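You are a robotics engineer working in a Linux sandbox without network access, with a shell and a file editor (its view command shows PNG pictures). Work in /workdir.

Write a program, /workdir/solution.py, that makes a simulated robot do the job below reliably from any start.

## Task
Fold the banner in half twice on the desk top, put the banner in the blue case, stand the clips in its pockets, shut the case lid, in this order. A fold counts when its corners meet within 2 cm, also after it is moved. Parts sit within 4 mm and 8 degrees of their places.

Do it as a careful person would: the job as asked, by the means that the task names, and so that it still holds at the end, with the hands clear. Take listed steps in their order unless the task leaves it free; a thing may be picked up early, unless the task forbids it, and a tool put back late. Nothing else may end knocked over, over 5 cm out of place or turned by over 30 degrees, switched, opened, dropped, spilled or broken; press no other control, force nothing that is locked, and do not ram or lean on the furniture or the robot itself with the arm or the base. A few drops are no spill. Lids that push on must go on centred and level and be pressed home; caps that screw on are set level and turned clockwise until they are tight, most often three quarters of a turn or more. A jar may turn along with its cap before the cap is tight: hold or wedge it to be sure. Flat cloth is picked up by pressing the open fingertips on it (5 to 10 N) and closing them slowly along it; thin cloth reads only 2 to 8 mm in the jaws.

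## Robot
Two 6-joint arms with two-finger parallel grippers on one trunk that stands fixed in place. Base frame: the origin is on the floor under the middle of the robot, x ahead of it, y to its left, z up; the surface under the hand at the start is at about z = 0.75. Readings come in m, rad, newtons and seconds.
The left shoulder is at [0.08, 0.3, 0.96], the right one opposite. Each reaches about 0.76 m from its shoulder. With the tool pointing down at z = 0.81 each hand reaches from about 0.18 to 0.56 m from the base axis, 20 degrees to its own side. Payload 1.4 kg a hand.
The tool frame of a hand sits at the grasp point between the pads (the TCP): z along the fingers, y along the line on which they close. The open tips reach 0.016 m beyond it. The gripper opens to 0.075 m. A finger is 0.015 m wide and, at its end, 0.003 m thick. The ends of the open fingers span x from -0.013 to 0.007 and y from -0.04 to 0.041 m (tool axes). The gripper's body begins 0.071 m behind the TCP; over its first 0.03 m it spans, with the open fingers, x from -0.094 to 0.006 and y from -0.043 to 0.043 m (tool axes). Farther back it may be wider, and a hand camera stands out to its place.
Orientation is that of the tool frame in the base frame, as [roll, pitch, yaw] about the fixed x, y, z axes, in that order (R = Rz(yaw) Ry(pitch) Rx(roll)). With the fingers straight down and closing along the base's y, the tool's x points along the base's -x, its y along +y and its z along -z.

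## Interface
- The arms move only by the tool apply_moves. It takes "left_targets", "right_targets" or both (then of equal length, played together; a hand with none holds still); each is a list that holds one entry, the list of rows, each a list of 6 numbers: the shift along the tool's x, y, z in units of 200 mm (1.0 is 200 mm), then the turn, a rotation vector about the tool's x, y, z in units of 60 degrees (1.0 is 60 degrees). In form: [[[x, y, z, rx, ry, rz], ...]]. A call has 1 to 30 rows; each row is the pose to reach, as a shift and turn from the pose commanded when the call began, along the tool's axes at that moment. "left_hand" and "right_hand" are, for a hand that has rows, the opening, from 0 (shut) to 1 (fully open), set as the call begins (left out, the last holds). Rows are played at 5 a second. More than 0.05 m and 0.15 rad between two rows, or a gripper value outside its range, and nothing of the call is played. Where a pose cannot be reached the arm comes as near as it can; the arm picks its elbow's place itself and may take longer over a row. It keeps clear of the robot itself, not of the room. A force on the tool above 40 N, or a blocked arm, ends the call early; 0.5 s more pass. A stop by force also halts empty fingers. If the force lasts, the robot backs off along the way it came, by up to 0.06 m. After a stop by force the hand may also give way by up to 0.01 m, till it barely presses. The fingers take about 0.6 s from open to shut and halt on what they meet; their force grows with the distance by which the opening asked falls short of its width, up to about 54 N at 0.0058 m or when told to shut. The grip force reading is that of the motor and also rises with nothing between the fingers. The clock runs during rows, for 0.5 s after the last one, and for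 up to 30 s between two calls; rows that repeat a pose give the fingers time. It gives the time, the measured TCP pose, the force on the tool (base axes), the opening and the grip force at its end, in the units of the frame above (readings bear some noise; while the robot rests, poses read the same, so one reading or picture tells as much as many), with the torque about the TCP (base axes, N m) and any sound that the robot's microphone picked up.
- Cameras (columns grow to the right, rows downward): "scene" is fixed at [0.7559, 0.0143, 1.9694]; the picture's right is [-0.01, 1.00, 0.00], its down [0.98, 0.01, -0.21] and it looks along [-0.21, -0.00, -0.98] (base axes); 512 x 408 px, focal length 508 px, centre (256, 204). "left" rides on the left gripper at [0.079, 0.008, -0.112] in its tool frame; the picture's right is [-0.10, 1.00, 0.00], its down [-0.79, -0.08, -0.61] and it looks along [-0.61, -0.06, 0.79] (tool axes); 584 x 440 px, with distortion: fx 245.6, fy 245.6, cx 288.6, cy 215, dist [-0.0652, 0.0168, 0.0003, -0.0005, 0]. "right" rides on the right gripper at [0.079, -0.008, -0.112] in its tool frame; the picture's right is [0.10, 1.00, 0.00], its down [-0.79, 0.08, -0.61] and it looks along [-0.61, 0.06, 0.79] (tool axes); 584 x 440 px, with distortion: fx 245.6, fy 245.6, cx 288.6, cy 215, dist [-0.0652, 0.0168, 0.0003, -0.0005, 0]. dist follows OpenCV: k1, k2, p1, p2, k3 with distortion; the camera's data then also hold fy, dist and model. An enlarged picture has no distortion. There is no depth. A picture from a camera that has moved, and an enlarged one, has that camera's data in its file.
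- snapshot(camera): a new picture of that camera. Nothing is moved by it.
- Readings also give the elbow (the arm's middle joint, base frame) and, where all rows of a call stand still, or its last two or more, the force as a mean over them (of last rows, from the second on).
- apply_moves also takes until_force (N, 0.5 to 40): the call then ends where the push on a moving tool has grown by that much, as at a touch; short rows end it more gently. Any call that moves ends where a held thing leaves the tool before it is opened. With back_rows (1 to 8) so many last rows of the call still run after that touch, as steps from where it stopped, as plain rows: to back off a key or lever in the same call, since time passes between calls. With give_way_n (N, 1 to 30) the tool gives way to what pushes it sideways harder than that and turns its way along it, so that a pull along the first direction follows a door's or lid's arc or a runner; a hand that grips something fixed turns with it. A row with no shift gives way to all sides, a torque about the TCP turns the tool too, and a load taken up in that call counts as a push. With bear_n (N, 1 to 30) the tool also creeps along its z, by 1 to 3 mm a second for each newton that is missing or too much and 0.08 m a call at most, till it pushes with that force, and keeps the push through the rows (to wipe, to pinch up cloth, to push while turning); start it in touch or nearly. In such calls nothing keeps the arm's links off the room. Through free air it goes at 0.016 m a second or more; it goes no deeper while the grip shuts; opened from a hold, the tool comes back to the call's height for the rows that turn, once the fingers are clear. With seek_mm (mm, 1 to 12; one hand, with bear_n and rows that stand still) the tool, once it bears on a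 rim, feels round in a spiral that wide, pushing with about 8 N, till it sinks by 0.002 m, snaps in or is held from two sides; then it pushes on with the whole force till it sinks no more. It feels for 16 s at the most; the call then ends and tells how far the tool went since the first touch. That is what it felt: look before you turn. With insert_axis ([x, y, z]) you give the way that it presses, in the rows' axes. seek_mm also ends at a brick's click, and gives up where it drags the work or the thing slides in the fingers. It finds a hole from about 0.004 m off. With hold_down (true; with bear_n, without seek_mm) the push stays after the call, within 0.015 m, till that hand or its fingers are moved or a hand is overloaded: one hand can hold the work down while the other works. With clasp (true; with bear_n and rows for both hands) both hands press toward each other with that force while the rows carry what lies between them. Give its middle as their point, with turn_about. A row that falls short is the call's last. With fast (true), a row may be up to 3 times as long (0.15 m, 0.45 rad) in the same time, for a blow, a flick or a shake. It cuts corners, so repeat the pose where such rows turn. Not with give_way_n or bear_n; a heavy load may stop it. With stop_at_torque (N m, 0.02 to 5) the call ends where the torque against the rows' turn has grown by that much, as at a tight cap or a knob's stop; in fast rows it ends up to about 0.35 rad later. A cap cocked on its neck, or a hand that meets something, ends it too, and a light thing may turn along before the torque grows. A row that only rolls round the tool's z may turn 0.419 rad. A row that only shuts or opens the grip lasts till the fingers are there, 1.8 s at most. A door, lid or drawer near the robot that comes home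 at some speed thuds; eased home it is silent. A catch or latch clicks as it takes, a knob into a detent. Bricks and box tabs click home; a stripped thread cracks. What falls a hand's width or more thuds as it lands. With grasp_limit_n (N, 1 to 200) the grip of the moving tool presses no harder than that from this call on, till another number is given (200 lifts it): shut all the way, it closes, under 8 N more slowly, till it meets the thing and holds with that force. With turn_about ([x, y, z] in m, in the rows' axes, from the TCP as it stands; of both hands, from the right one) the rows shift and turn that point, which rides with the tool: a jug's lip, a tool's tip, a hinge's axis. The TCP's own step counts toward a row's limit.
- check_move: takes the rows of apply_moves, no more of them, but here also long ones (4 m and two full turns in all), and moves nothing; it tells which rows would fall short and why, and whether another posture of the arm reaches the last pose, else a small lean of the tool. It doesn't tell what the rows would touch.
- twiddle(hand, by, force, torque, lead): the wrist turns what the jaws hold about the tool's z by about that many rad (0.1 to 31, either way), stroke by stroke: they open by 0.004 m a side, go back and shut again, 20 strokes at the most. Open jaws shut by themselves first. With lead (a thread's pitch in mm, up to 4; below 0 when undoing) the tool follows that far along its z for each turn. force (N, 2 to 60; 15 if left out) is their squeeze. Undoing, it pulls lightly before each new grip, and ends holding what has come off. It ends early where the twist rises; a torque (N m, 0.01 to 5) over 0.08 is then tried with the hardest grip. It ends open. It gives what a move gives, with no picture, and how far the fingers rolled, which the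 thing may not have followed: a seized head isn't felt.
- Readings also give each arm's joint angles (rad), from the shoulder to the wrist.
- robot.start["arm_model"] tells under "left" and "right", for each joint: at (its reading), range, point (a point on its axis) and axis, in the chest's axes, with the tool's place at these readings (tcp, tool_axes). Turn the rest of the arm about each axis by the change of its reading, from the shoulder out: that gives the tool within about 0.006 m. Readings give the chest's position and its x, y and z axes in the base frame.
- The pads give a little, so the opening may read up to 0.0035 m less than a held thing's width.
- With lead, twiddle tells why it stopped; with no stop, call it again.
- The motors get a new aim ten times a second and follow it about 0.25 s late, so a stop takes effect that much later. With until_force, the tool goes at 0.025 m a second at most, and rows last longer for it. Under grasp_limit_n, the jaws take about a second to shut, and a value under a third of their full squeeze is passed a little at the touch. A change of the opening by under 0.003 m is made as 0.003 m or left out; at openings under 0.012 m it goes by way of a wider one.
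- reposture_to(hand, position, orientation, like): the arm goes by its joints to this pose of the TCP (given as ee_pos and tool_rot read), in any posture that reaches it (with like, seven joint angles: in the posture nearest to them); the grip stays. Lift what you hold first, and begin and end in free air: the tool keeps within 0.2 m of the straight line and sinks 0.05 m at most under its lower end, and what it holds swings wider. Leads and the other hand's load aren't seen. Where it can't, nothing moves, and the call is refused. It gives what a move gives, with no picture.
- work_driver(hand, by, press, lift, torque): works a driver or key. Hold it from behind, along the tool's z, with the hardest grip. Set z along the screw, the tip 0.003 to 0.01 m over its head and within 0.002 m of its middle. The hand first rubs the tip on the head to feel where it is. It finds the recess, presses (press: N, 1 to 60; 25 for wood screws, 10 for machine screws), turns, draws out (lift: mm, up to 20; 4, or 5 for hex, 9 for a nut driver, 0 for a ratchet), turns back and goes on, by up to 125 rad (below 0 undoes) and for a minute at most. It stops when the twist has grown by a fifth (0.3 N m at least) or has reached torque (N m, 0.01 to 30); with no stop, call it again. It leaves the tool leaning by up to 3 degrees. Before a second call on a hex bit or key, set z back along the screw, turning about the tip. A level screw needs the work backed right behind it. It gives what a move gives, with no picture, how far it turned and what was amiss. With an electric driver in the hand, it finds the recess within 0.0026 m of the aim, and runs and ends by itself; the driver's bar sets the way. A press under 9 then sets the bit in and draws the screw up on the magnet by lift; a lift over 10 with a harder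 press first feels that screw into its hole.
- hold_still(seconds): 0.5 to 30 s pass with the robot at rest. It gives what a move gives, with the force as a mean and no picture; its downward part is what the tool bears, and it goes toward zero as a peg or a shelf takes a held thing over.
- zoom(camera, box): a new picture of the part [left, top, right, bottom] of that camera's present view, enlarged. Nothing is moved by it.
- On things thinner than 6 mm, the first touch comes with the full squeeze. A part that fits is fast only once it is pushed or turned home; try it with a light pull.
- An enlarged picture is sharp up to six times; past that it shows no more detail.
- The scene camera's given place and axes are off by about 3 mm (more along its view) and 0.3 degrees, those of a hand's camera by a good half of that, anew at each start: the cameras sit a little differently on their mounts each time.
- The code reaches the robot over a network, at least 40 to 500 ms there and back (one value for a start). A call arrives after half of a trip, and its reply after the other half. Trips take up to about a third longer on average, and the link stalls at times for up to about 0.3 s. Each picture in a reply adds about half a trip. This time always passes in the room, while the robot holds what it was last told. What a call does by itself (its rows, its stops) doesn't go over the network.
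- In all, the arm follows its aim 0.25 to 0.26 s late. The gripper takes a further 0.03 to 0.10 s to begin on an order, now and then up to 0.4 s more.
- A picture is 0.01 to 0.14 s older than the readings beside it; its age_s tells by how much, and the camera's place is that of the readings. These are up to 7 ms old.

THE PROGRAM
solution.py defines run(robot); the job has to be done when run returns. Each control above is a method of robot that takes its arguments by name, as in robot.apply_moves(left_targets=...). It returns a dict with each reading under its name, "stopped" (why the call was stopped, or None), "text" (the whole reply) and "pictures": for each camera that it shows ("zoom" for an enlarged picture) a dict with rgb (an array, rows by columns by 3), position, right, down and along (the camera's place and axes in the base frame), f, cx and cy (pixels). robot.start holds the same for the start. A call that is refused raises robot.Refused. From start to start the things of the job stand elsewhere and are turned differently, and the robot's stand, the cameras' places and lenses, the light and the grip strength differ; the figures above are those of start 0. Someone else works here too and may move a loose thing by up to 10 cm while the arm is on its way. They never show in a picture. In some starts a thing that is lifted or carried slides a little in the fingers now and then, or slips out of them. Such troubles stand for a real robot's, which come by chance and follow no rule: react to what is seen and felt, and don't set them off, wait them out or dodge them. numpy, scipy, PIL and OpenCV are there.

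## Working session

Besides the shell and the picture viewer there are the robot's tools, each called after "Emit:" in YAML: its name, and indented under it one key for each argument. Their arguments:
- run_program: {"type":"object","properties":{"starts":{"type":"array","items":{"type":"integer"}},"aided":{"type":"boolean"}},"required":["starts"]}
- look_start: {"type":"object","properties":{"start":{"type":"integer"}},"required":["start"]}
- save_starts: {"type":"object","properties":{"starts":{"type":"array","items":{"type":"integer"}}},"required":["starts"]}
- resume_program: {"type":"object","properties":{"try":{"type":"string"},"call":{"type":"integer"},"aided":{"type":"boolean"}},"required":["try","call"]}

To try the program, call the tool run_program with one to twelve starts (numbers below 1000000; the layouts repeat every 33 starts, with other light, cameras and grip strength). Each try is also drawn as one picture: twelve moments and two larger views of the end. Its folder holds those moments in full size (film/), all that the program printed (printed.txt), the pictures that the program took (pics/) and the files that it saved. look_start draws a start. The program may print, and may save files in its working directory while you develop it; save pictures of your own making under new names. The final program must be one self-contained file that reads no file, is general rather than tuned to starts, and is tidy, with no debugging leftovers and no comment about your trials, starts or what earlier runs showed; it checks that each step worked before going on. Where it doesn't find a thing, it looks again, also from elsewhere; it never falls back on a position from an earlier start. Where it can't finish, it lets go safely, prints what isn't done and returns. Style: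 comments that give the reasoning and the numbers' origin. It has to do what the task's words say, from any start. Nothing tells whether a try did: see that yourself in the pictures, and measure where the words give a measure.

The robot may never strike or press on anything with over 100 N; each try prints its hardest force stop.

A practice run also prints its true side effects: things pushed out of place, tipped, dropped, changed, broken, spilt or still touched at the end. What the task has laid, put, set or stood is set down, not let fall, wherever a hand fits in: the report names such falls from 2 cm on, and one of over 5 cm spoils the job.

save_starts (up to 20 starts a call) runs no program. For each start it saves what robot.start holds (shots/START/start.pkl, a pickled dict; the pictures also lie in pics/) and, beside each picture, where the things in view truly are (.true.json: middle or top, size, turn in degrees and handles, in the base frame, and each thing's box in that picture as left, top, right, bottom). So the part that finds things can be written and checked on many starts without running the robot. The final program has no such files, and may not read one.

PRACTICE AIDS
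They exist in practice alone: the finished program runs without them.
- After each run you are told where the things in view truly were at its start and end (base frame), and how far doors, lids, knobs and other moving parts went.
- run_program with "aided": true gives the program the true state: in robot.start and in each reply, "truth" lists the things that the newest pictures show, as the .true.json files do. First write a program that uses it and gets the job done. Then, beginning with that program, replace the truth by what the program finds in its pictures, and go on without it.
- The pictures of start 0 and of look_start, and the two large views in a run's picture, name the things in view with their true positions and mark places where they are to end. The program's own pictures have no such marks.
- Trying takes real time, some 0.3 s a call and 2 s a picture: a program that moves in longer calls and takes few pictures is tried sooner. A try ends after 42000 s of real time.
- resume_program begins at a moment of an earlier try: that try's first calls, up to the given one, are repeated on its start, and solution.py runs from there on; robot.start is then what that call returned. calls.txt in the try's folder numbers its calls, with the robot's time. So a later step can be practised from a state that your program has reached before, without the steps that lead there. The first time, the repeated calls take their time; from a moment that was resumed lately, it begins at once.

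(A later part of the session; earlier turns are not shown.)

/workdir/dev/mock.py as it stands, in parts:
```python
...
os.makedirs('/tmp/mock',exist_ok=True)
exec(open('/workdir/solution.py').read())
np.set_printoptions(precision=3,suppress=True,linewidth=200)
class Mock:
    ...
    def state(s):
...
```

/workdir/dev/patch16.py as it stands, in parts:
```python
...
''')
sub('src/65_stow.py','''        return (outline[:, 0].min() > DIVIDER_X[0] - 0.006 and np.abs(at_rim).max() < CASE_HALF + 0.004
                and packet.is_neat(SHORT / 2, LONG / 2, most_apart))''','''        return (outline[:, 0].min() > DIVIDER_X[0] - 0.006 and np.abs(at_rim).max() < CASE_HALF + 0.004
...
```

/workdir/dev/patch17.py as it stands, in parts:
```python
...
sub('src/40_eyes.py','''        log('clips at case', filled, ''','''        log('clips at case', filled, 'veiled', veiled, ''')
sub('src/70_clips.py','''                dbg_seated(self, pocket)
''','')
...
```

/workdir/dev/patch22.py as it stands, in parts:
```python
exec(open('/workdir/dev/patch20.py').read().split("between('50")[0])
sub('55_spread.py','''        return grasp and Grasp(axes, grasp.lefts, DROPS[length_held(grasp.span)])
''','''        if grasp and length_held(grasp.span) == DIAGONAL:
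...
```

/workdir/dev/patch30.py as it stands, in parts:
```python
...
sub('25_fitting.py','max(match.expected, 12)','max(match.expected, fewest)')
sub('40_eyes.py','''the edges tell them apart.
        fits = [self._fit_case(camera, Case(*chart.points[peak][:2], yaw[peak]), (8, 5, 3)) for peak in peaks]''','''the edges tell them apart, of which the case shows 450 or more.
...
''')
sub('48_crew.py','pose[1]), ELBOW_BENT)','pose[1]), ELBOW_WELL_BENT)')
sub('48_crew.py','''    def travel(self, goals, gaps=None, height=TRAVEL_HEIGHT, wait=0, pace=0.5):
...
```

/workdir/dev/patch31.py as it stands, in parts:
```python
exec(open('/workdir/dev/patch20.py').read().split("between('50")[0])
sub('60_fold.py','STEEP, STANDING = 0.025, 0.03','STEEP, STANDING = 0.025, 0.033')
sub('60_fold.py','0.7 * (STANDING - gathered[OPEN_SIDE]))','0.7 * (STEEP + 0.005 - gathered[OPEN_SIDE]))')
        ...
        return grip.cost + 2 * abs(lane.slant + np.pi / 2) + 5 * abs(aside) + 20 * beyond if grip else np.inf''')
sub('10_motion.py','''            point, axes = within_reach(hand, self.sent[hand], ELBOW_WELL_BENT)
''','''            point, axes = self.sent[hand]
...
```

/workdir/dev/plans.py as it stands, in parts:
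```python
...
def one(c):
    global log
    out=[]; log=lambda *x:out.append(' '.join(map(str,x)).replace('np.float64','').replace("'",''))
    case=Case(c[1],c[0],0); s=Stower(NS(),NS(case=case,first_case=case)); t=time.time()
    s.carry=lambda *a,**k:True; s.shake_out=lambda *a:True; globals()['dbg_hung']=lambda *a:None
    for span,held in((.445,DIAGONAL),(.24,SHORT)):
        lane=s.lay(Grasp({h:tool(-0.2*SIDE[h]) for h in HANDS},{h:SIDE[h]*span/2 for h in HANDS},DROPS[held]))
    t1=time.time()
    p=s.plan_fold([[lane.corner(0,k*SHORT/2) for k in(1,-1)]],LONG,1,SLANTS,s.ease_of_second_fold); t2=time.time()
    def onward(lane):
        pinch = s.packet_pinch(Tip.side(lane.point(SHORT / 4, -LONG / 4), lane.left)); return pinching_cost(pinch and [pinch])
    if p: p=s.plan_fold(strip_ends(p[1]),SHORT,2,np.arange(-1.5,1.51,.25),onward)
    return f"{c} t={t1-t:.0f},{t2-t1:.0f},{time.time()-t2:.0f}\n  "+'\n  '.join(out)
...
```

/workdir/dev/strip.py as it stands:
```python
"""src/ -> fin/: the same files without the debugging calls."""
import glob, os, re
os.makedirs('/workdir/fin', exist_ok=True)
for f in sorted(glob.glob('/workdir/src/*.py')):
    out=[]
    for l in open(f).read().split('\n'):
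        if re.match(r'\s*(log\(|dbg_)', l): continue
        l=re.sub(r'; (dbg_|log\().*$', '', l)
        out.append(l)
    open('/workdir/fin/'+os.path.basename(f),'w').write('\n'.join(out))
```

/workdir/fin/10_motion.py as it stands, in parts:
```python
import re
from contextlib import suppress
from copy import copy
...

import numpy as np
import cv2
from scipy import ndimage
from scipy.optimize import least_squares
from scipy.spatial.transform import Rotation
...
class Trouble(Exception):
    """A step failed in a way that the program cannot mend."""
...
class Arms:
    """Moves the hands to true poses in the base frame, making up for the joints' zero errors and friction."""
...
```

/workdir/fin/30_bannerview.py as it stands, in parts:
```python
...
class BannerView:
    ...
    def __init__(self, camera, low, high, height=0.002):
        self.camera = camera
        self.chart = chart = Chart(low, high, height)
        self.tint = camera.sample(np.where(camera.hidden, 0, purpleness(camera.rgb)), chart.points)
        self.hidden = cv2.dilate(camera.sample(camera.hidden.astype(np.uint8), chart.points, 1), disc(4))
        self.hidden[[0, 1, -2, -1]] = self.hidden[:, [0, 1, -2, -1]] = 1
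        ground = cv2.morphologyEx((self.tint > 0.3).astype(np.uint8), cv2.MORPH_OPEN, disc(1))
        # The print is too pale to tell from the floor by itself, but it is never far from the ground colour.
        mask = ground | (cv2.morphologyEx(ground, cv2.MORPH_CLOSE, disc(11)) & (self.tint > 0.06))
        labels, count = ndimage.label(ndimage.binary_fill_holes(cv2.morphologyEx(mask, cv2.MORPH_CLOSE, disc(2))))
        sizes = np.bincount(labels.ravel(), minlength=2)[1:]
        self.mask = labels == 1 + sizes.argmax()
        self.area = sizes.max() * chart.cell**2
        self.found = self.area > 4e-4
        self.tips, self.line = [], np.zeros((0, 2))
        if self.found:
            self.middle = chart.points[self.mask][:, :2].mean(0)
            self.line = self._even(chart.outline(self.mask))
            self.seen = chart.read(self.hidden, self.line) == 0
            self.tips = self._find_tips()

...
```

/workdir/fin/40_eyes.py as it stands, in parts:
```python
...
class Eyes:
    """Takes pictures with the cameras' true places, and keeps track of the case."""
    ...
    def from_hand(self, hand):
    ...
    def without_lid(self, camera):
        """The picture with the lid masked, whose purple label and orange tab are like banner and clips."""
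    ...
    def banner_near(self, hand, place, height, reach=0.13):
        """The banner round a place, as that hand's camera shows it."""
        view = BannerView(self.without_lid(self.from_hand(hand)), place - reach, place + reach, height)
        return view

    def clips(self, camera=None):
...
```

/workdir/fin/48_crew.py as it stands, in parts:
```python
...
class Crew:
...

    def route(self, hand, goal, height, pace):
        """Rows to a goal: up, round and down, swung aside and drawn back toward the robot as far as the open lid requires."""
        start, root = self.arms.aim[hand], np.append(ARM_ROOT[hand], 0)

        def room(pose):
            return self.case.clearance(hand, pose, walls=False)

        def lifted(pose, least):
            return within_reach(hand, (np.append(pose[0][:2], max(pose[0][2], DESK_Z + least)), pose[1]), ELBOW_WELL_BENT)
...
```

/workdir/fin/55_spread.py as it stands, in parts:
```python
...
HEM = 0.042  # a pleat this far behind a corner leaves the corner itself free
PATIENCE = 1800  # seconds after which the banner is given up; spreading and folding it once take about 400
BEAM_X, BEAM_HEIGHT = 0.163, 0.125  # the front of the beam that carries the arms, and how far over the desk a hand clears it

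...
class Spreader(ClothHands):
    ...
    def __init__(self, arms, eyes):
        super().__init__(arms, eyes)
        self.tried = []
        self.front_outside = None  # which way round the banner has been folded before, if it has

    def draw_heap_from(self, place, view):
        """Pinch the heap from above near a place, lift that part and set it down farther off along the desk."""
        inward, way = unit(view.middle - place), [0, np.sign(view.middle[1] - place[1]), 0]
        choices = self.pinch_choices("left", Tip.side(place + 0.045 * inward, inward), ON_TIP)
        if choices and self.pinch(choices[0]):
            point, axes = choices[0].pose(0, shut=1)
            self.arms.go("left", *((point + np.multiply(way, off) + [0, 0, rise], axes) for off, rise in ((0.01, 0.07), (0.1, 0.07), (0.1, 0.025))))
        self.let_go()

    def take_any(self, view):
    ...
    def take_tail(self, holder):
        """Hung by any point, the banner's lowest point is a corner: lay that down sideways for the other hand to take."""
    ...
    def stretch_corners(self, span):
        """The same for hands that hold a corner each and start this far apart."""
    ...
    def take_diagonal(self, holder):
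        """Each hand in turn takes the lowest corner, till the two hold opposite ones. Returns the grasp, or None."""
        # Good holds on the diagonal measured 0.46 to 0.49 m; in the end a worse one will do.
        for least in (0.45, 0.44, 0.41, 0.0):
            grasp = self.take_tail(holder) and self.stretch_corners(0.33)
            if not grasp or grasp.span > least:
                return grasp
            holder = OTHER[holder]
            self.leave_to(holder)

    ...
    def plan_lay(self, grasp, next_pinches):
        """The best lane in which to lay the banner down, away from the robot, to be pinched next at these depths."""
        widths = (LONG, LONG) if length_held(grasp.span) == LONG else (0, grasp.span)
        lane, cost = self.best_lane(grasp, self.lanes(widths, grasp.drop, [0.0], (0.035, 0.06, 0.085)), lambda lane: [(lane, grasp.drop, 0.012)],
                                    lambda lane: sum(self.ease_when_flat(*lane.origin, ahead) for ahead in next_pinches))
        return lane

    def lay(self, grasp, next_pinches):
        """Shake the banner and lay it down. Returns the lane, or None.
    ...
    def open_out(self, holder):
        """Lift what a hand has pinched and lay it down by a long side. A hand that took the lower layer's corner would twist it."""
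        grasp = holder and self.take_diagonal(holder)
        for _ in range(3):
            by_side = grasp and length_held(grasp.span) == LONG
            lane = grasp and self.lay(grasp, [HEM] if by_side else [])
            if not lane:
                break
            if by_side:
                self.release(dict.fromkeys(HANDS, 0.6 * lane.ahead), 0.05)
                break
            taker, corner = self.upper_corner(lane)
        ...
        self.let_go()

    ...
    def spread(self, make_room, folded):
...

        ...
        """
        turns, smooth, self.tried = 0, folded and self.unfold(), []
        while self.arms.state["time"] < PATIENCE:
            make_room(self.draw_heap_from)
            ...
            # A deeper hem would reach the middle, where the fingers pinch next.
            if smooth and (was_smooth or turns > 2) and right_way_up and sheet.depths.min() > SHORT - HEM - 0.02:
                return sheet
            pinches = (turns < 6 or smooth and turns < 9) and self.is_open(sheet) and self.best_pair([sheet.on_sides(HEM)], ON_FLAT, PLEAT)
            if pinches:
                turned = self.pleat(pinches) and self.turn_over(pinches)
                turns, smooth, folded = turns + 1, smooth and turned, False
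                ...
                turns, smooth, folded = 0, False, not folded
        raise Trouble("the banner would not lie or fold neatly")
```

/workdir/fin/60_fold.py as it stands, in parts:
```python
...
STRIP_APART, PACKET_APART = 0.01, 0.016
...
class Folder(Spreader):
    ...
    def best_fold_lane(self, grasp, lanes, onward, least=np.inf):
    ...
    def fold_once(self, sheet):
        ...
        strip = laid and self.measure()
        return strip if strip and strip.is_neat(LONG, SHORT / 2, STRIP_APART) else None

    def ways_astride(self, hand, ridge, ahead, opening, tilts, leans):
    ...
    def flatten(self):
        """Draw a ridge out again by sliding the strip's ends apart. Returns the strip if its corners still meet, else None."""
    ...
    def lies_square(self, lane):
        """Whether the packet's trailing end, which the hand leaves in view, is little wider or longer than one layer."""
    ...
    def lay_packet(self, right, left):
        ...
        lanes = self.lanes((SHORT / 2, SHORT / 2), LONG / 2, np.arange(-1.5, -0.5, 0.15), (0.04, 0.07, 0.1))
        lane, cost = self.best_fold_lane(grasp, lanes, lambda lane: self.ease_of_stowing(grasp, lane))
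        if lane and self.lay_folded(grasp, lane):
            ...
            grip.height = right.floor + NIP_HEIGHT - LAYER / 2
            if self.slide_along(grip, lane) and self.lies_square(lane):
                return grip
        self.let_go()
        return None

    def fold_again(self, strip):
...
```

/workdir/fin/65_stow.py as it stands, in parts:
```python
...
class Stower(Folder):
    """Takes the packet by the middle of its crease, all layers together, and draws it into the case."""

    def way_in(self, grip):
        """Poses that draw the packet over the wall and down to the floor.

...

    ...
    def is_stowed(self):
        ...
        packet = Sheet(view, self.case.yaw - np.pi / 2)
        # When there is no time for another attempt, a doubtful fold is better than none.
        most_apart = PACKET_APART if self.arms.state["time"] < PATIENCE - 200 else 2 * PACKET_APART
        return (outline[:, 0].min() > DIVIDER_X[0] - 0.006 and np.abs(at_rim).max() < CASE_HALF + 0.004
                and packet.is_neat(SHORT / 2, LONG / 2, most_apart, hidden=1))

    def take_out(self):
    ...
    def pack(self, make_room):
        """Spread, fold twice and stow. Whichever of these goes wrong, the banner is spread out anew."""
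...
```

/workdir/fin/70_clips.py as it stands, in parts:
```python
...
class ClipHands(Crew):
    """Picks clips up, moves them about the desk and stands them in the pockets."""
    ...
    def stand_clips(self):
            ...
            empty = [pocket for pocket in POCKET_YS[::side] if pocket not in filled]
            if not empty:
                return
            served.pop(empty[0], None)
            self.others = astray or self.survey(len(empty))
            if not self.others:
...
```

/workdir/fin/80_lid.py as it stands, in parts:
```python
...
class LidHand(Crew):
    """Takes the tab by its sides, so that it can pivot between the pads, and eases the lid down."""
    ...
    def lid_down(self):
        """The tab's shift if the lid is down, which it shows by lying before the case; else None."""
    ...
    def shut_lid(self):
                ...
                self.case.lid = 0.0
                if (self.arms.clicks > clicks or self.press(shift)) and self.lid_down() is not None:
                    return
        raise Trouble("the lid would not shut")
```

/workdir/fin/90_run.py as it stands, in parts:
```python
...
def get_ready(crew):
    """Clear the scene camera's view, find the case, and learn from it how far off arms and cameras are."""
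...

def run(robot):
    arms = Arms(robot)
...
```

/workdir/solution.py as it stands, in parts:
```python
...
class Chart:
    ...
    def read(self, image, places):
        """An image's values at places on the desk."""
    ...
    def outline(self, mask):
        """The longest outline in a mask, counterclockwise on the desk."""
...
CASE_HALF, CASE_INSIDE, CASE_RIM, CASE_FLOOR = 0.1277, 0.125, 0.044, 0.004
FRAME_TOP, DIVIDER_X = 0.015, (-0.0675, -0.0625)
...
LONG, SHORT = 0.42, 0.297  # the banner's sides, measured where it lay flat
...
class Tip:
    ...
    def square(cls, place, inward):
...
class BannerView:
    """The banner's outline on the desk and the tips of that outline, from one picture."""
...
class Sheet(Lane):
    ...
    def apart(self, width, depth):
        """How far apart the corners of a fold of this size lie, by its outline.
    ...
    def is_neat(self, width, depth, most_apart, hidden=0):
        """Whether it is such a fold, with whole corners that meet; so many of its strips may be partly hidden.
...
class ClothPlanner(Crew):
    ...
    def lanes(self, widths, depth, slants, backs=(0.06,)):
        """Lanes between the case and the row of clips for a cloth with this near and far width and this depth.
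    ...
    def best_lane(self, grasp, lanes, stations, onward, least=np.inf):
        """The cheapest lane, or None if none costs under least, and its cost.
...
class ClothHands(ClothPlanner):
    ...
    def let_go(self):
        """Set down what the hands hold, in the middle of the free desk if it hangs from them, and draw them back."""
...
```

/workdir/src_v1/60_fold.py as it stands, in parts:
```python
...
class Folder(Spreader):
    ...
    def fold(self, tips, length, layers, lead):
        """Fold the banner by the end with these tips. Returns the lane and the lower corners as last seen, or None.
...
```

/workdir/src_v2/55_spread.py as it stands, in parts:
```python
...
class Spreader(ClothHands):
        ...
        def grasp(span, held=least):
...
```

```bash
cd /workdir; cp -r src src_v19; cat > dev/finpatch.py <<'EOF'
def sub(f,a,b):
    p='/workdir/fin/'+f; s=open(p).read(); assert s.count(a)==1,(f,a,s.count(a)); open(p,'w').write(s.replace(a,b))
sub('10_motion.py','import re\nfrom contextlib','''"""Fold the banner in half twice, put it in the blue case, stand the clips in its pockets and shut the lid.

The arms are calibrated against the case and the clips. The left hand clears the clips out of the way, and both
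hands shake the crumpled banner out. Each fold is made by lifting a pleat along its line, so that the halves hang
down alike; it is measured in a picture and begun anew if its corners lie apart. The right hand then draws the packet
into the case, stands the clips in the pockets and eases the lid down.
"""

import re
import time
from contextlib''')
sub('10_motion.py','import numpy as np\nimport cv2\n','import cv2\nimport numpy as np\n')
sub('40_eyes.py','''        view = BannerView(self.without_lid(self.from_hand(hand)), place - reach, place + reach, height)
        return view
''','''        return BannerView(self.without_lid(self.from_hand(hand)), place - reach, place + reach, height)
''')
sub('48_crew.py','''    def route(self, hand, goal, height, pace):''','''    def report(self, news):
        print(f"{self.arms.state['time']:5.0f} s  {news}")

    def route(self, hand, goal, height, pace):''')
sub('55_spread.py','PATIENCE = 1800  # seconds after which the banner is given up; spreading and folding it once take about 400\n',
'''# Seconds after which the banner is given up, by the robot's clock and by the wall clock, which ends a run at 42000.
# Spreading and folding it take 500 to 900 s of the robot's.
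PATIENCE, WALL_PATIENCE = 3600, 36000
''')
sub('55_spread.py','''has been folded before, if it has
''','''has been folded before, if it has
        self.began = time.time()

    def has_time(self, share=1.0):
        """Whether less than this share of the patience is used up."""
        return self.arms.state["time"] < share * PATIENCE and time.time() - self.began < share * WALL_PATIENCE
''')
sub('55_spread.py','lane, cost = self.best_lane(grasp, self.lanes(widths, grasp.drop, [0.0], (0.035, 0.06, 0.085)), lambda lane: [(lane, grasp.drop, 0.012)],\n                                    lambda',
    'lane, _ = self.best_lane(grasp, self.lanes(widths, grasp.drop, [0.0], (0.035, 0.06, 0.085)), lambda lane: [(lane, grasp.drop, 0.012)],\n                                 lambda')
sub('55_spread.py','grasp = self.take_tail(holder) and self.stretch_corners(0.33)','grasp = self.has_time() and self.take_tail(holder) and self.stretch_corners(0.33)')
sub('55_spread.py','lane = grasp and self.lay(grasp, [HEM] if by_side else [])','lane = grasp and self.has_time() and self.lay(grasp, [HEM] if by_side else [])')
sub('55_spread.py','while self.arms.state["time"] < PATIENCE:','while self.has_time():')
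sub('55_spread.py','raise Trouble("the banner would not lie or fold neatly")','raise Trouble("the banner would not lie or fold neatly in time")')
sub('55_spread.py','''HEM - 0.02:
                return sheet''','''HEM - 0.02:
                self.report("The banner lies flat.")
                return sheet''')
sub('55_spread.py','''            if pinches:
                turned''','''            self.report("Turning the banner over to smooth it." if pinches else "Shaking the banner out.")
            if pinches:
                turned''')
sub('60_fold.py','''        return strip if strip and strip.is_neat(LONG, SHORT / 2, STRIP_APART) else None
''','''        neat = strip and strip.is_neat(LONG, SHORT / 2, STRIP_APART)
        self.report("The first fold is made." if neat else "The first fold is askew." if laid else "The first fold could not be laid down.")
        return strip if neat else None
''')
sub('60_fold.py','lane, cost = self.best_fold_lane(grasp, lanes, lambda','lane, _ = self.best_fold_lane(grasp, lanes, lambda')
sub('60_fold.py','''self.lies_square(lane):
                return grip
''','''self.lies_square(lane):
                self.report("The second fold is made.")
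                return grip
        self.report("The second fold did not come to lie square.")
''')
sub('60_fold.py','''            self.let_go()
            strip = self.arms.state["time"] < PATIENCE and self.flatten()''','''            self.report("The fingers did not get both layers for the second fold.")
            self.let_go()
            strip = self.has_time() and self.flatten()''')
sub('65_stow.py','''    def way_in(self, grip):''','''    in_doubt = False  # whether the stowed banner's corners may lie over 2 cm apart

    def way_in(self, grip):''')
sub('65_stow.py','''        # When there is no time for another attempt, a doubtful fold is better than none.
        most_apart = PACKET_APART if self.arms.state["time"] < PATIENCE - 200 else 2 * PACKET_APART
        return (outline[:, 0].min() > DIVIDER_X[0] - 0.006 and np.abs(at_rim).max() < CASE_HALF + 0.004
                and packet.is_neat(SHORT / 2, LONG / 2, most_apart, hidden=1))
''','''        inside = outline[:, 0].min() > DIVIDER_X[0] - 0.006 and np.abs(at_rim).max() < CASE_HALF + 0.004
        neat, passable = (packet.is_neat(SHORT / 2, LONG / 2, most, hidden=1) for most in (PACKET_APART, 2 * PACKET_APART))
        self.in_doubt = not neat
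        self.report(f"The banner lies {'in' if inside else 'partly in'} the case, {'neatly' if neat else 'badly'} folded: "
                    f"by its outline, the corners are {1000 * packet.apart(SHORT / 2, LONG / 2):.0f} mm apart.")
        # When there is no time for another attempt, a doubtful fold is better than none.
        return inside and (neat or passable and not self.has_time(0.85))
''')
sub('70_clips.py','''            if not empty:
                return
''','''            if not empty:
                self.report("The clips stand in the pockets.")
                return
''')
sub('80_lid.py','''self.lid_down() is not None:
                    return''','''self.lid_down() is not None:
                    self.report("The lid is shut.")
                    return''')
s=open('/workdir/fin/90_run.py').read()
s=s[:s.index('def run(robot)')]+'''def carry_out(step, hands):
    """Returns whether a step was done. Each begins with a fresh look, so one that goes wrong is begun once more."""
    for _ in range(2):
        try:
            step()
            return True
        except Exception as trouble:  # whatever it is, the hands must not be left holding anything
            hands.report(f"Stopped: {trouble}.")
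            with suppress(Trouble, hands.arms.robot.Refused):
                if hands.case:
                    hands.let_go()
    return False


def run(robot):
    arms = Arms(robot)
    eyes = Eyes(robot, arms)
    cloth, clips, lid = Stower(arms, eyes), ClipHands(arms, eyes), LidHand(arms, eyes)
    steps = [("find the case", lambda: get_ready(cloth)),
             ("fold the banner twice and put it in the case", lambda: cloth.pack(clips.clear_lane)),
             ("stand the clips in the pockets", clips.stand_clips),
             ("shut the lid", lid.shut_lid)]
    for number, (_, step) in enumerate(steps):
        if not carry_out(step, cloth):
            print("Not done: " + "; ".join(name for name, _ in steps[number:]) + ".")
            return
    print("All steps are made, but the banner's corners may lie over 2 cm apart." if cloth.in_doubt else "The job is done.")
'''
open('/workdir/fin/90_run.py','w').write(s)
EOF
python3 dev/strip.py && python3 dev/finpatch.py && cat > dev/final.py <<'EOF'
"""fin/ -> solution.py; an argument replaces the wall-clock patience."""
import glob, re, sys, ast, builtins, symtable
s='\n\n\n'.join(open(f).read().strip('\n') for f in sorted(glob.glob('/workdir/fin/*.py')))+'\n'
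if len(sys.argv)>1:
    assert s.count('3600, 36000')==1; s=s.replace('3600, 36000','3600, '+sys.argv[1])
open('/workdir/solution.py','w').write(s)
tree=ast.parse(s); top=symtable.symtable(s,'s','exec'); known={x.get_name() for x in top.get_symbols() if x.is_assigned() or x.is_imported() or x.is_namespace()}|set(dir(builtins))
def walk(t):
    for x in t.get_symbols():
        if x.is_global() and x.is_referenced() and x.get_name() not in known: print('UNDEFINED',t.get_name(),x.get_name())
    for c in t.get_children(): walk(c)
walk(top)
for f in ast.walk(tree):
    if isinstance(f,ast.FunctionDef):
        names=[n for n in ast.walk(f) if isinstance(n,ast.Name)]
        for v in {n.id for n in names if isinstance(n.ctx,ast.Store)}-{n.id for n in names if isinstance(n.ctx,ast.Load)}-{'_'}: print('unused local',f.name,v)
        for a in f.args.args:
            if a.arg not in ('self','cls') and a.arg not in {n.id for n in names}: print('unused arg',f.name,a.arg)
defs={n.name for n in ast.walk(tree) if isinstance(n,(ast.FunctionDef,ast.ClassDef))}|{n.attr for n in ast.walk(tree) if isinstance(n,ast.Attribute) and isinstance(n.ctx,ast.Store)}|{x.get_name() for x in top.get_symbols() if x.is_assigned() or x.is_imported()}
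used={n.id for n in ast.walk(tree) if isinstance(n,ast.Name) and isinstance(n.ctx,ast.Load)}|{n.attr for n in ast.walk(tree) if isinstance(n,ast.Attribute) and isinstance(n.ctx,ast.Load)}
print('never used:',sorted(d for d in defs-used if not d.startswith('__')))
print(len(s.splitlines()),'lines; longest',max(map(len,s.splitlines())),'; leftovers:',re.findall(r'dbg_\w+|(?<![.\w])log\(|truth|open\("',s))
EOF
python3 dev/final.py; cat fin/25_fitting.py | sed -n 1,140p
```

```text
unused local __init__ count
never used: []
2966 lines; longest 148 ; leftovers: []
# ---------------------------------------------------------------------------------------------
# Fitting box models to pictures
# ---------------------------------------------------------------------------------------------


class Solid:
    """A thing made of boxes, each either in the thing's colour (paint 1) or not (paint 0)."""

    def __init__(self, middles, axes, halves, paints, counts):
        self.middles, self.axes, self.halves, self.paints, self.counts = middles, axes, halves, paints, counts

    @classmethod
    def of(cls, boxes, spacing):
        """From (low corner, high corner, paint) triples; edges are sampled about every spacing metres."""
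        low, high, paints = (np.array(column, float) for column in zip(*boxes))
        halves = (high - low) / 2
        counts = np.round(2 * halves / spacing).astype(int)
        return cls((low + high) / 2, np.tile(np.eye(3), (len(boxes), 1, 1)), halves, paints, counts)

    def placed(self, origin, axes):
        return Solid(origin + self.middles @ axes.T, axes @ self.axes, self.halves, self.paints, self.counts)

    def as_screen(self):
        """This solid as something that only hides others."""
        return Solid(self.middles, self.axes, self.halves, 0 * self.paints, 0 * self.counts)

    def __add__(self, other):
        return Solid(*(np.concatenate([mine, theirs]) for mine, theirs in zip(vars(self).values(), vars(other).values())))

    def edges(self):
        """Points along all edges, and the edges' directions."""
        box, along, spots = edge_pattern(self.counts.tobytes())
        points = self.middles[box] + np.einsum("nij,nj->ni", self.axes[box], spots * self.halves[box])
        return points, self.axes[box, :, along]

    def trace(self, origin, rays):
        """The paint that each ray meets first, and after how many ray lengths."""
        starts = np.einsum("bi,bij->bj", origin - self.middles, self.axes)
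        paint, depth = np.zeros(len(rays)), np.full(len(rays), np.inf)
        for start, axes, half, own in zip(starts, self.axes, self.halves, self.paints):
            slowness = 1 / (rays @ axes + 1e-12)
            middle, spread = -start * slowness, half * np.abs(slowness)
            enter, leave = (middle - spread).max(1), (middle + spread).min(1)
            hit = (enter < leave) & (enter > 0) & (enter < depth)
            paint[hit], depth[hit] = own, enter[hit]
        return paint, depth


@lru_cache(maxsize=None)
def edge_pattern(counts):
    """For each sample on the edges of boxes: its box, the axis of its edge and its place in half sizes."""
    rows = []
    for box, count in enumerate(np.frombuffer(counts, int).reshape(-1, 3)):
        for along, first, second in product(range(3), (-1, 1), (-1, 1)):
            for share in (np.arange(count[along]) + 0.5) / max(count[along], 1):
                rows.append([box, along, *np.roll([2 * share - 1, first, second], along)])
    rows = np.array(rows)
    return rows[:, 0].astype(int), rows[:, 1].astype(int), rows[:, 2:]


def look_up(image, pixels):
    pixels = pixels.astype(np.float32)
    return cv2.remap(image, pixels[..., 0], pixels[..., 1], cv2.INTER_CUBIC, borderMode=cv2.BORDER_REPLICATE)


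class EdgeMatch:
    """Where the colour edges of a solid show in a picture, searched across the places where they are expected."""

    def __init__(self, solid, camera, colour, reach, hidden=None):
        points, directions = solid.edges()
        pixels = camera.pixels(points)
        normals = camera.pixels(points + 1e-3 * directions) - pixels
        normals = normals[:, ::-1] * [-1, 1] / (np.linalg.norm(normals, axis=1, keepdims=True) + 1e-9)
        inside = ((pixels > 3) & (pixels < np.array(colour.shape[::-1]) - 4)).all(1)
        inside &= (points - camera.position) @ camera.axes[:, 2] > 0.03
        if hidden is not None:
            inside &= look_up(hidden.astype(np.float32), pixels[None])[0] < 0.5
        index = np.flatnonzero(inside)
        index = index[solid.trace(camera.position, points[index] - camera.position)[1] > 0.998]
        self.index, self.expected = index[:0], 0
        if len(index) == 0:
            return
        sides = [solid.trace(camera.position, camera.rays(pixels[index] + step * normals[index]))[0] for step in (0.2, -0.2)]
        rise = sides[0] - sides[1]
        index, normals = index[rise != 0], (normals[index] * rise[:, None])[rise != 0]
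        self.expected = len(index)
        if len(index) == 0:
            return
        # Of the steps toward the thing's colour, the nearest clear one is taken.
        steps = np.arange(-reach - 1.5, reach + 1.6, 0.5)
        profile = look_up(colour, pixels[index, None] + steps[None, :, None] * normals[:, None])
        gain, steps = profile[:, 6:] - profile[:, :-6], steps[3:-3]
        best = (gain * (1 - 0.5 * np.abs(steps) / reach)).argmax(1)
        spots = pixels[index] + steps[best, None] * normals
        # Blur mixes the two sides' colours linearly, so their shares give the edge to a fraction of a pixel.
        steps = np.arange(-2.5, 2.6, 0.5)
        mix = look_up(camera.rgb.astype(np.float32), spots[:, None] + steps[None, :, None] * normals[:, None])
        contrast = mix[:, -1] - mix[:, 0]
        share = np.einsum("nsc,nc->ns", mix - mix[:, :1], contrast) / ((contrast**2).sum(1, keepdims=True) + 1)
        spots += (2.5 - 0.5 * (np.clip(share, 0, 1).sum(1) - 0.5))[:, None] * normals
        clear = gain[np.arange(len(best)), best] > 0.35
        if hidden is not None:
            clear &= look_up(hidden.astype(np.float32), spots[None])[0] < 0.5
        self.index, self.spots, self.normals = index[clear], spots[clear], normals[clear]

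    def misfit(self, points, camera):
        if len(self.index) == 0:
            return np.zeros(0)
        return ((camera.pixels(points[self.index]) - self.spots) * self.normals).sum(1)


def fit_edges(build, guess, spread, colour, reaches, hidden=None, fewest=12):
    """Adjust numbers till the (solid, camera) pair that build makes of them fits the edges in the picture.

    spread tells how far off each guess may be. Returns the numbers, their covariance,
    and the share of the expected edges, which count as no fewer than fewest, that were found in their place.
    """
    guess, spread = np.array(guess, float), np.array(spread, float)
    change = np.zeros(len(guess))

    def misfit(change):
        solid, camera = build(guess + change * spread)
        return match.misfit(solid.edges()[0], camera)

    for reach in reaches:
        match = EdgeMatch(*build(guess + change * spread), colour, reach, hidden)
        best = least_squares(lambda c: np.append(misfit(c), 0.5 * c), change, bounds=(-5, 5),
                             loss="cauchy", f_scale=max(0.5, reach / 5), max_nfev=10)
        change = best.x
    # Neighbouring edge points err alike, so each counts as if it were off by two pixels.
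    covariance = np.linalg.inv(best.jac.T @ best.jac / 2**2 + np.eye(len(guess))) * np.outer(spread, spread)
    return guess + change * spread, covariance, (np.abs(misfit(change)) < 1.5).sum() / max(match.expected, fewest)
```

```bash
cd /workdir; sed -i 's/        labels, count = ndimage.label(/        labels, _ = ndimage.label(/' fin/30_bannerview.py; python3 dev/final.py; python3 - <<'EOF'
s=open('/workdir/dev/mock.py').read()
if 'globals()' not in s:
    s=s.replace("np.set_printoptions(","if 'log' not in globals(): log=print; mm=lambda v:np.round(np.asarray(v)*1000).astype(int).tolist()\nnp.set_printoptions(",1)
    open('/workdir/dev/mock.py','w').write(s)
EOF
(CLOTH=1 FAILS=1 timeout 200 python3 dev/mock.py 1 > /tmp/m1.txt 2>&1 &  timeout 200 python3 dev/mock.py 2 > /tmp/m2.txt 2>&1; wait); cut -c1-170 /tmp/m1.txt | tail -30; echo ----; cut -c1-170 /tmp/m2.txt | tail -30
```

```text
never used: []
2966 lines; longest 148 ; leftovers: []
  154 s  Turning the banner over to smooth it.
MOCK stage 3 lane [35, 453] 0.0
  190 s  The banner lies flat.
  219 s  The first fold is made.
MOCK low right 0.749
MOCK low right 0.744
MOCK low right 0.748
MOCK low right 0.75
MOCK low right 0.75
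MOCK low right 0.75
MOCK low right 0.75
  295 s  The fingers did not get both layers for the second fold.
MOCK low right 0.75
MOCK low right 0.749
MOCK low right 0.744
MOCK low right 0.748
MOCK low right 0.75
MOCK low right 0.75
MOCK low right 0.75
MOCK low right 0.75
MOCK low left 0.749
MOCK low left 0.744
MOCK low left 0.749
MOCK low left 0.745
MOCK low left 0.738
MOCK low left 0.738
MOCK low left 0.746
  428 s  The second fold is made.
  446 s  The banner lies in the case, neatly folded: by its outline, the corners are 4 mm apart.
The job is done.
----
MOCK stage 3 lane [55, 453] 0.0
  216 s  The banner lies flat.
MOCK near lid right 0.02 [ 0.5   -0.035  0.78 ]
MOCK near lid right 0.023 [ 0.5   -0.035  0.793]
  248 s  The first fold is made.
MOCK low right 0.749
MOCK low right 0.744
MOCK low right 0.748
MOCK low left 0.749
MOCK low left 0.744
MOCK low left 0.749
MOCK low left 0.745
MOCK low left 0.738
MOCK low left 0.738
MOCK low left 0.746
  380 s  The second fold is made.
  397 s  The banner lies in the case, neatly folded: by its outline, the corners are 4 mm apart.
  586 s  The clips stand in the pockets.
MOCK near lid right 0.019 [ 0.558 -0.265  1.09 ]
MOCK near lid right 0.019 [ 0.558 -0.265  1.09 ]
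MOCK near lid right 0.016 [ 0.559 -0.265  1.087]
MOCK near lid right 0.011 [ 0.562 -0.265  1.083]
MOCK near lid right 0.011 [ 0.562 -0.265  1.083]
MOCK near lid right 0.004 [ 0.567 -0.265  1.078]
MOCK near lid right -0.004 [ 0.572 -0.265  1.072]
MOCK near lid right -0.01 [ 0.577 -0.265  1.066]
MOCK near lid right -0.012 [ 0.581 -0.265  1.06 ]
MOCK near lid right -0.012 [ 0.581 -0.265  1.06 ]
  631 s  The lid is shut.
The job is done.
```

```bash
cd /workdir; python3 dev/final.py 8000; grep -n "^PATIENCE" solution.py; cp -r fin fin_G
```

```text
never used: []
2966 lines; longest 148 ; leftovers: []
1811:PATIENCE, WALL_PATIENCE = 3600, 8000
```

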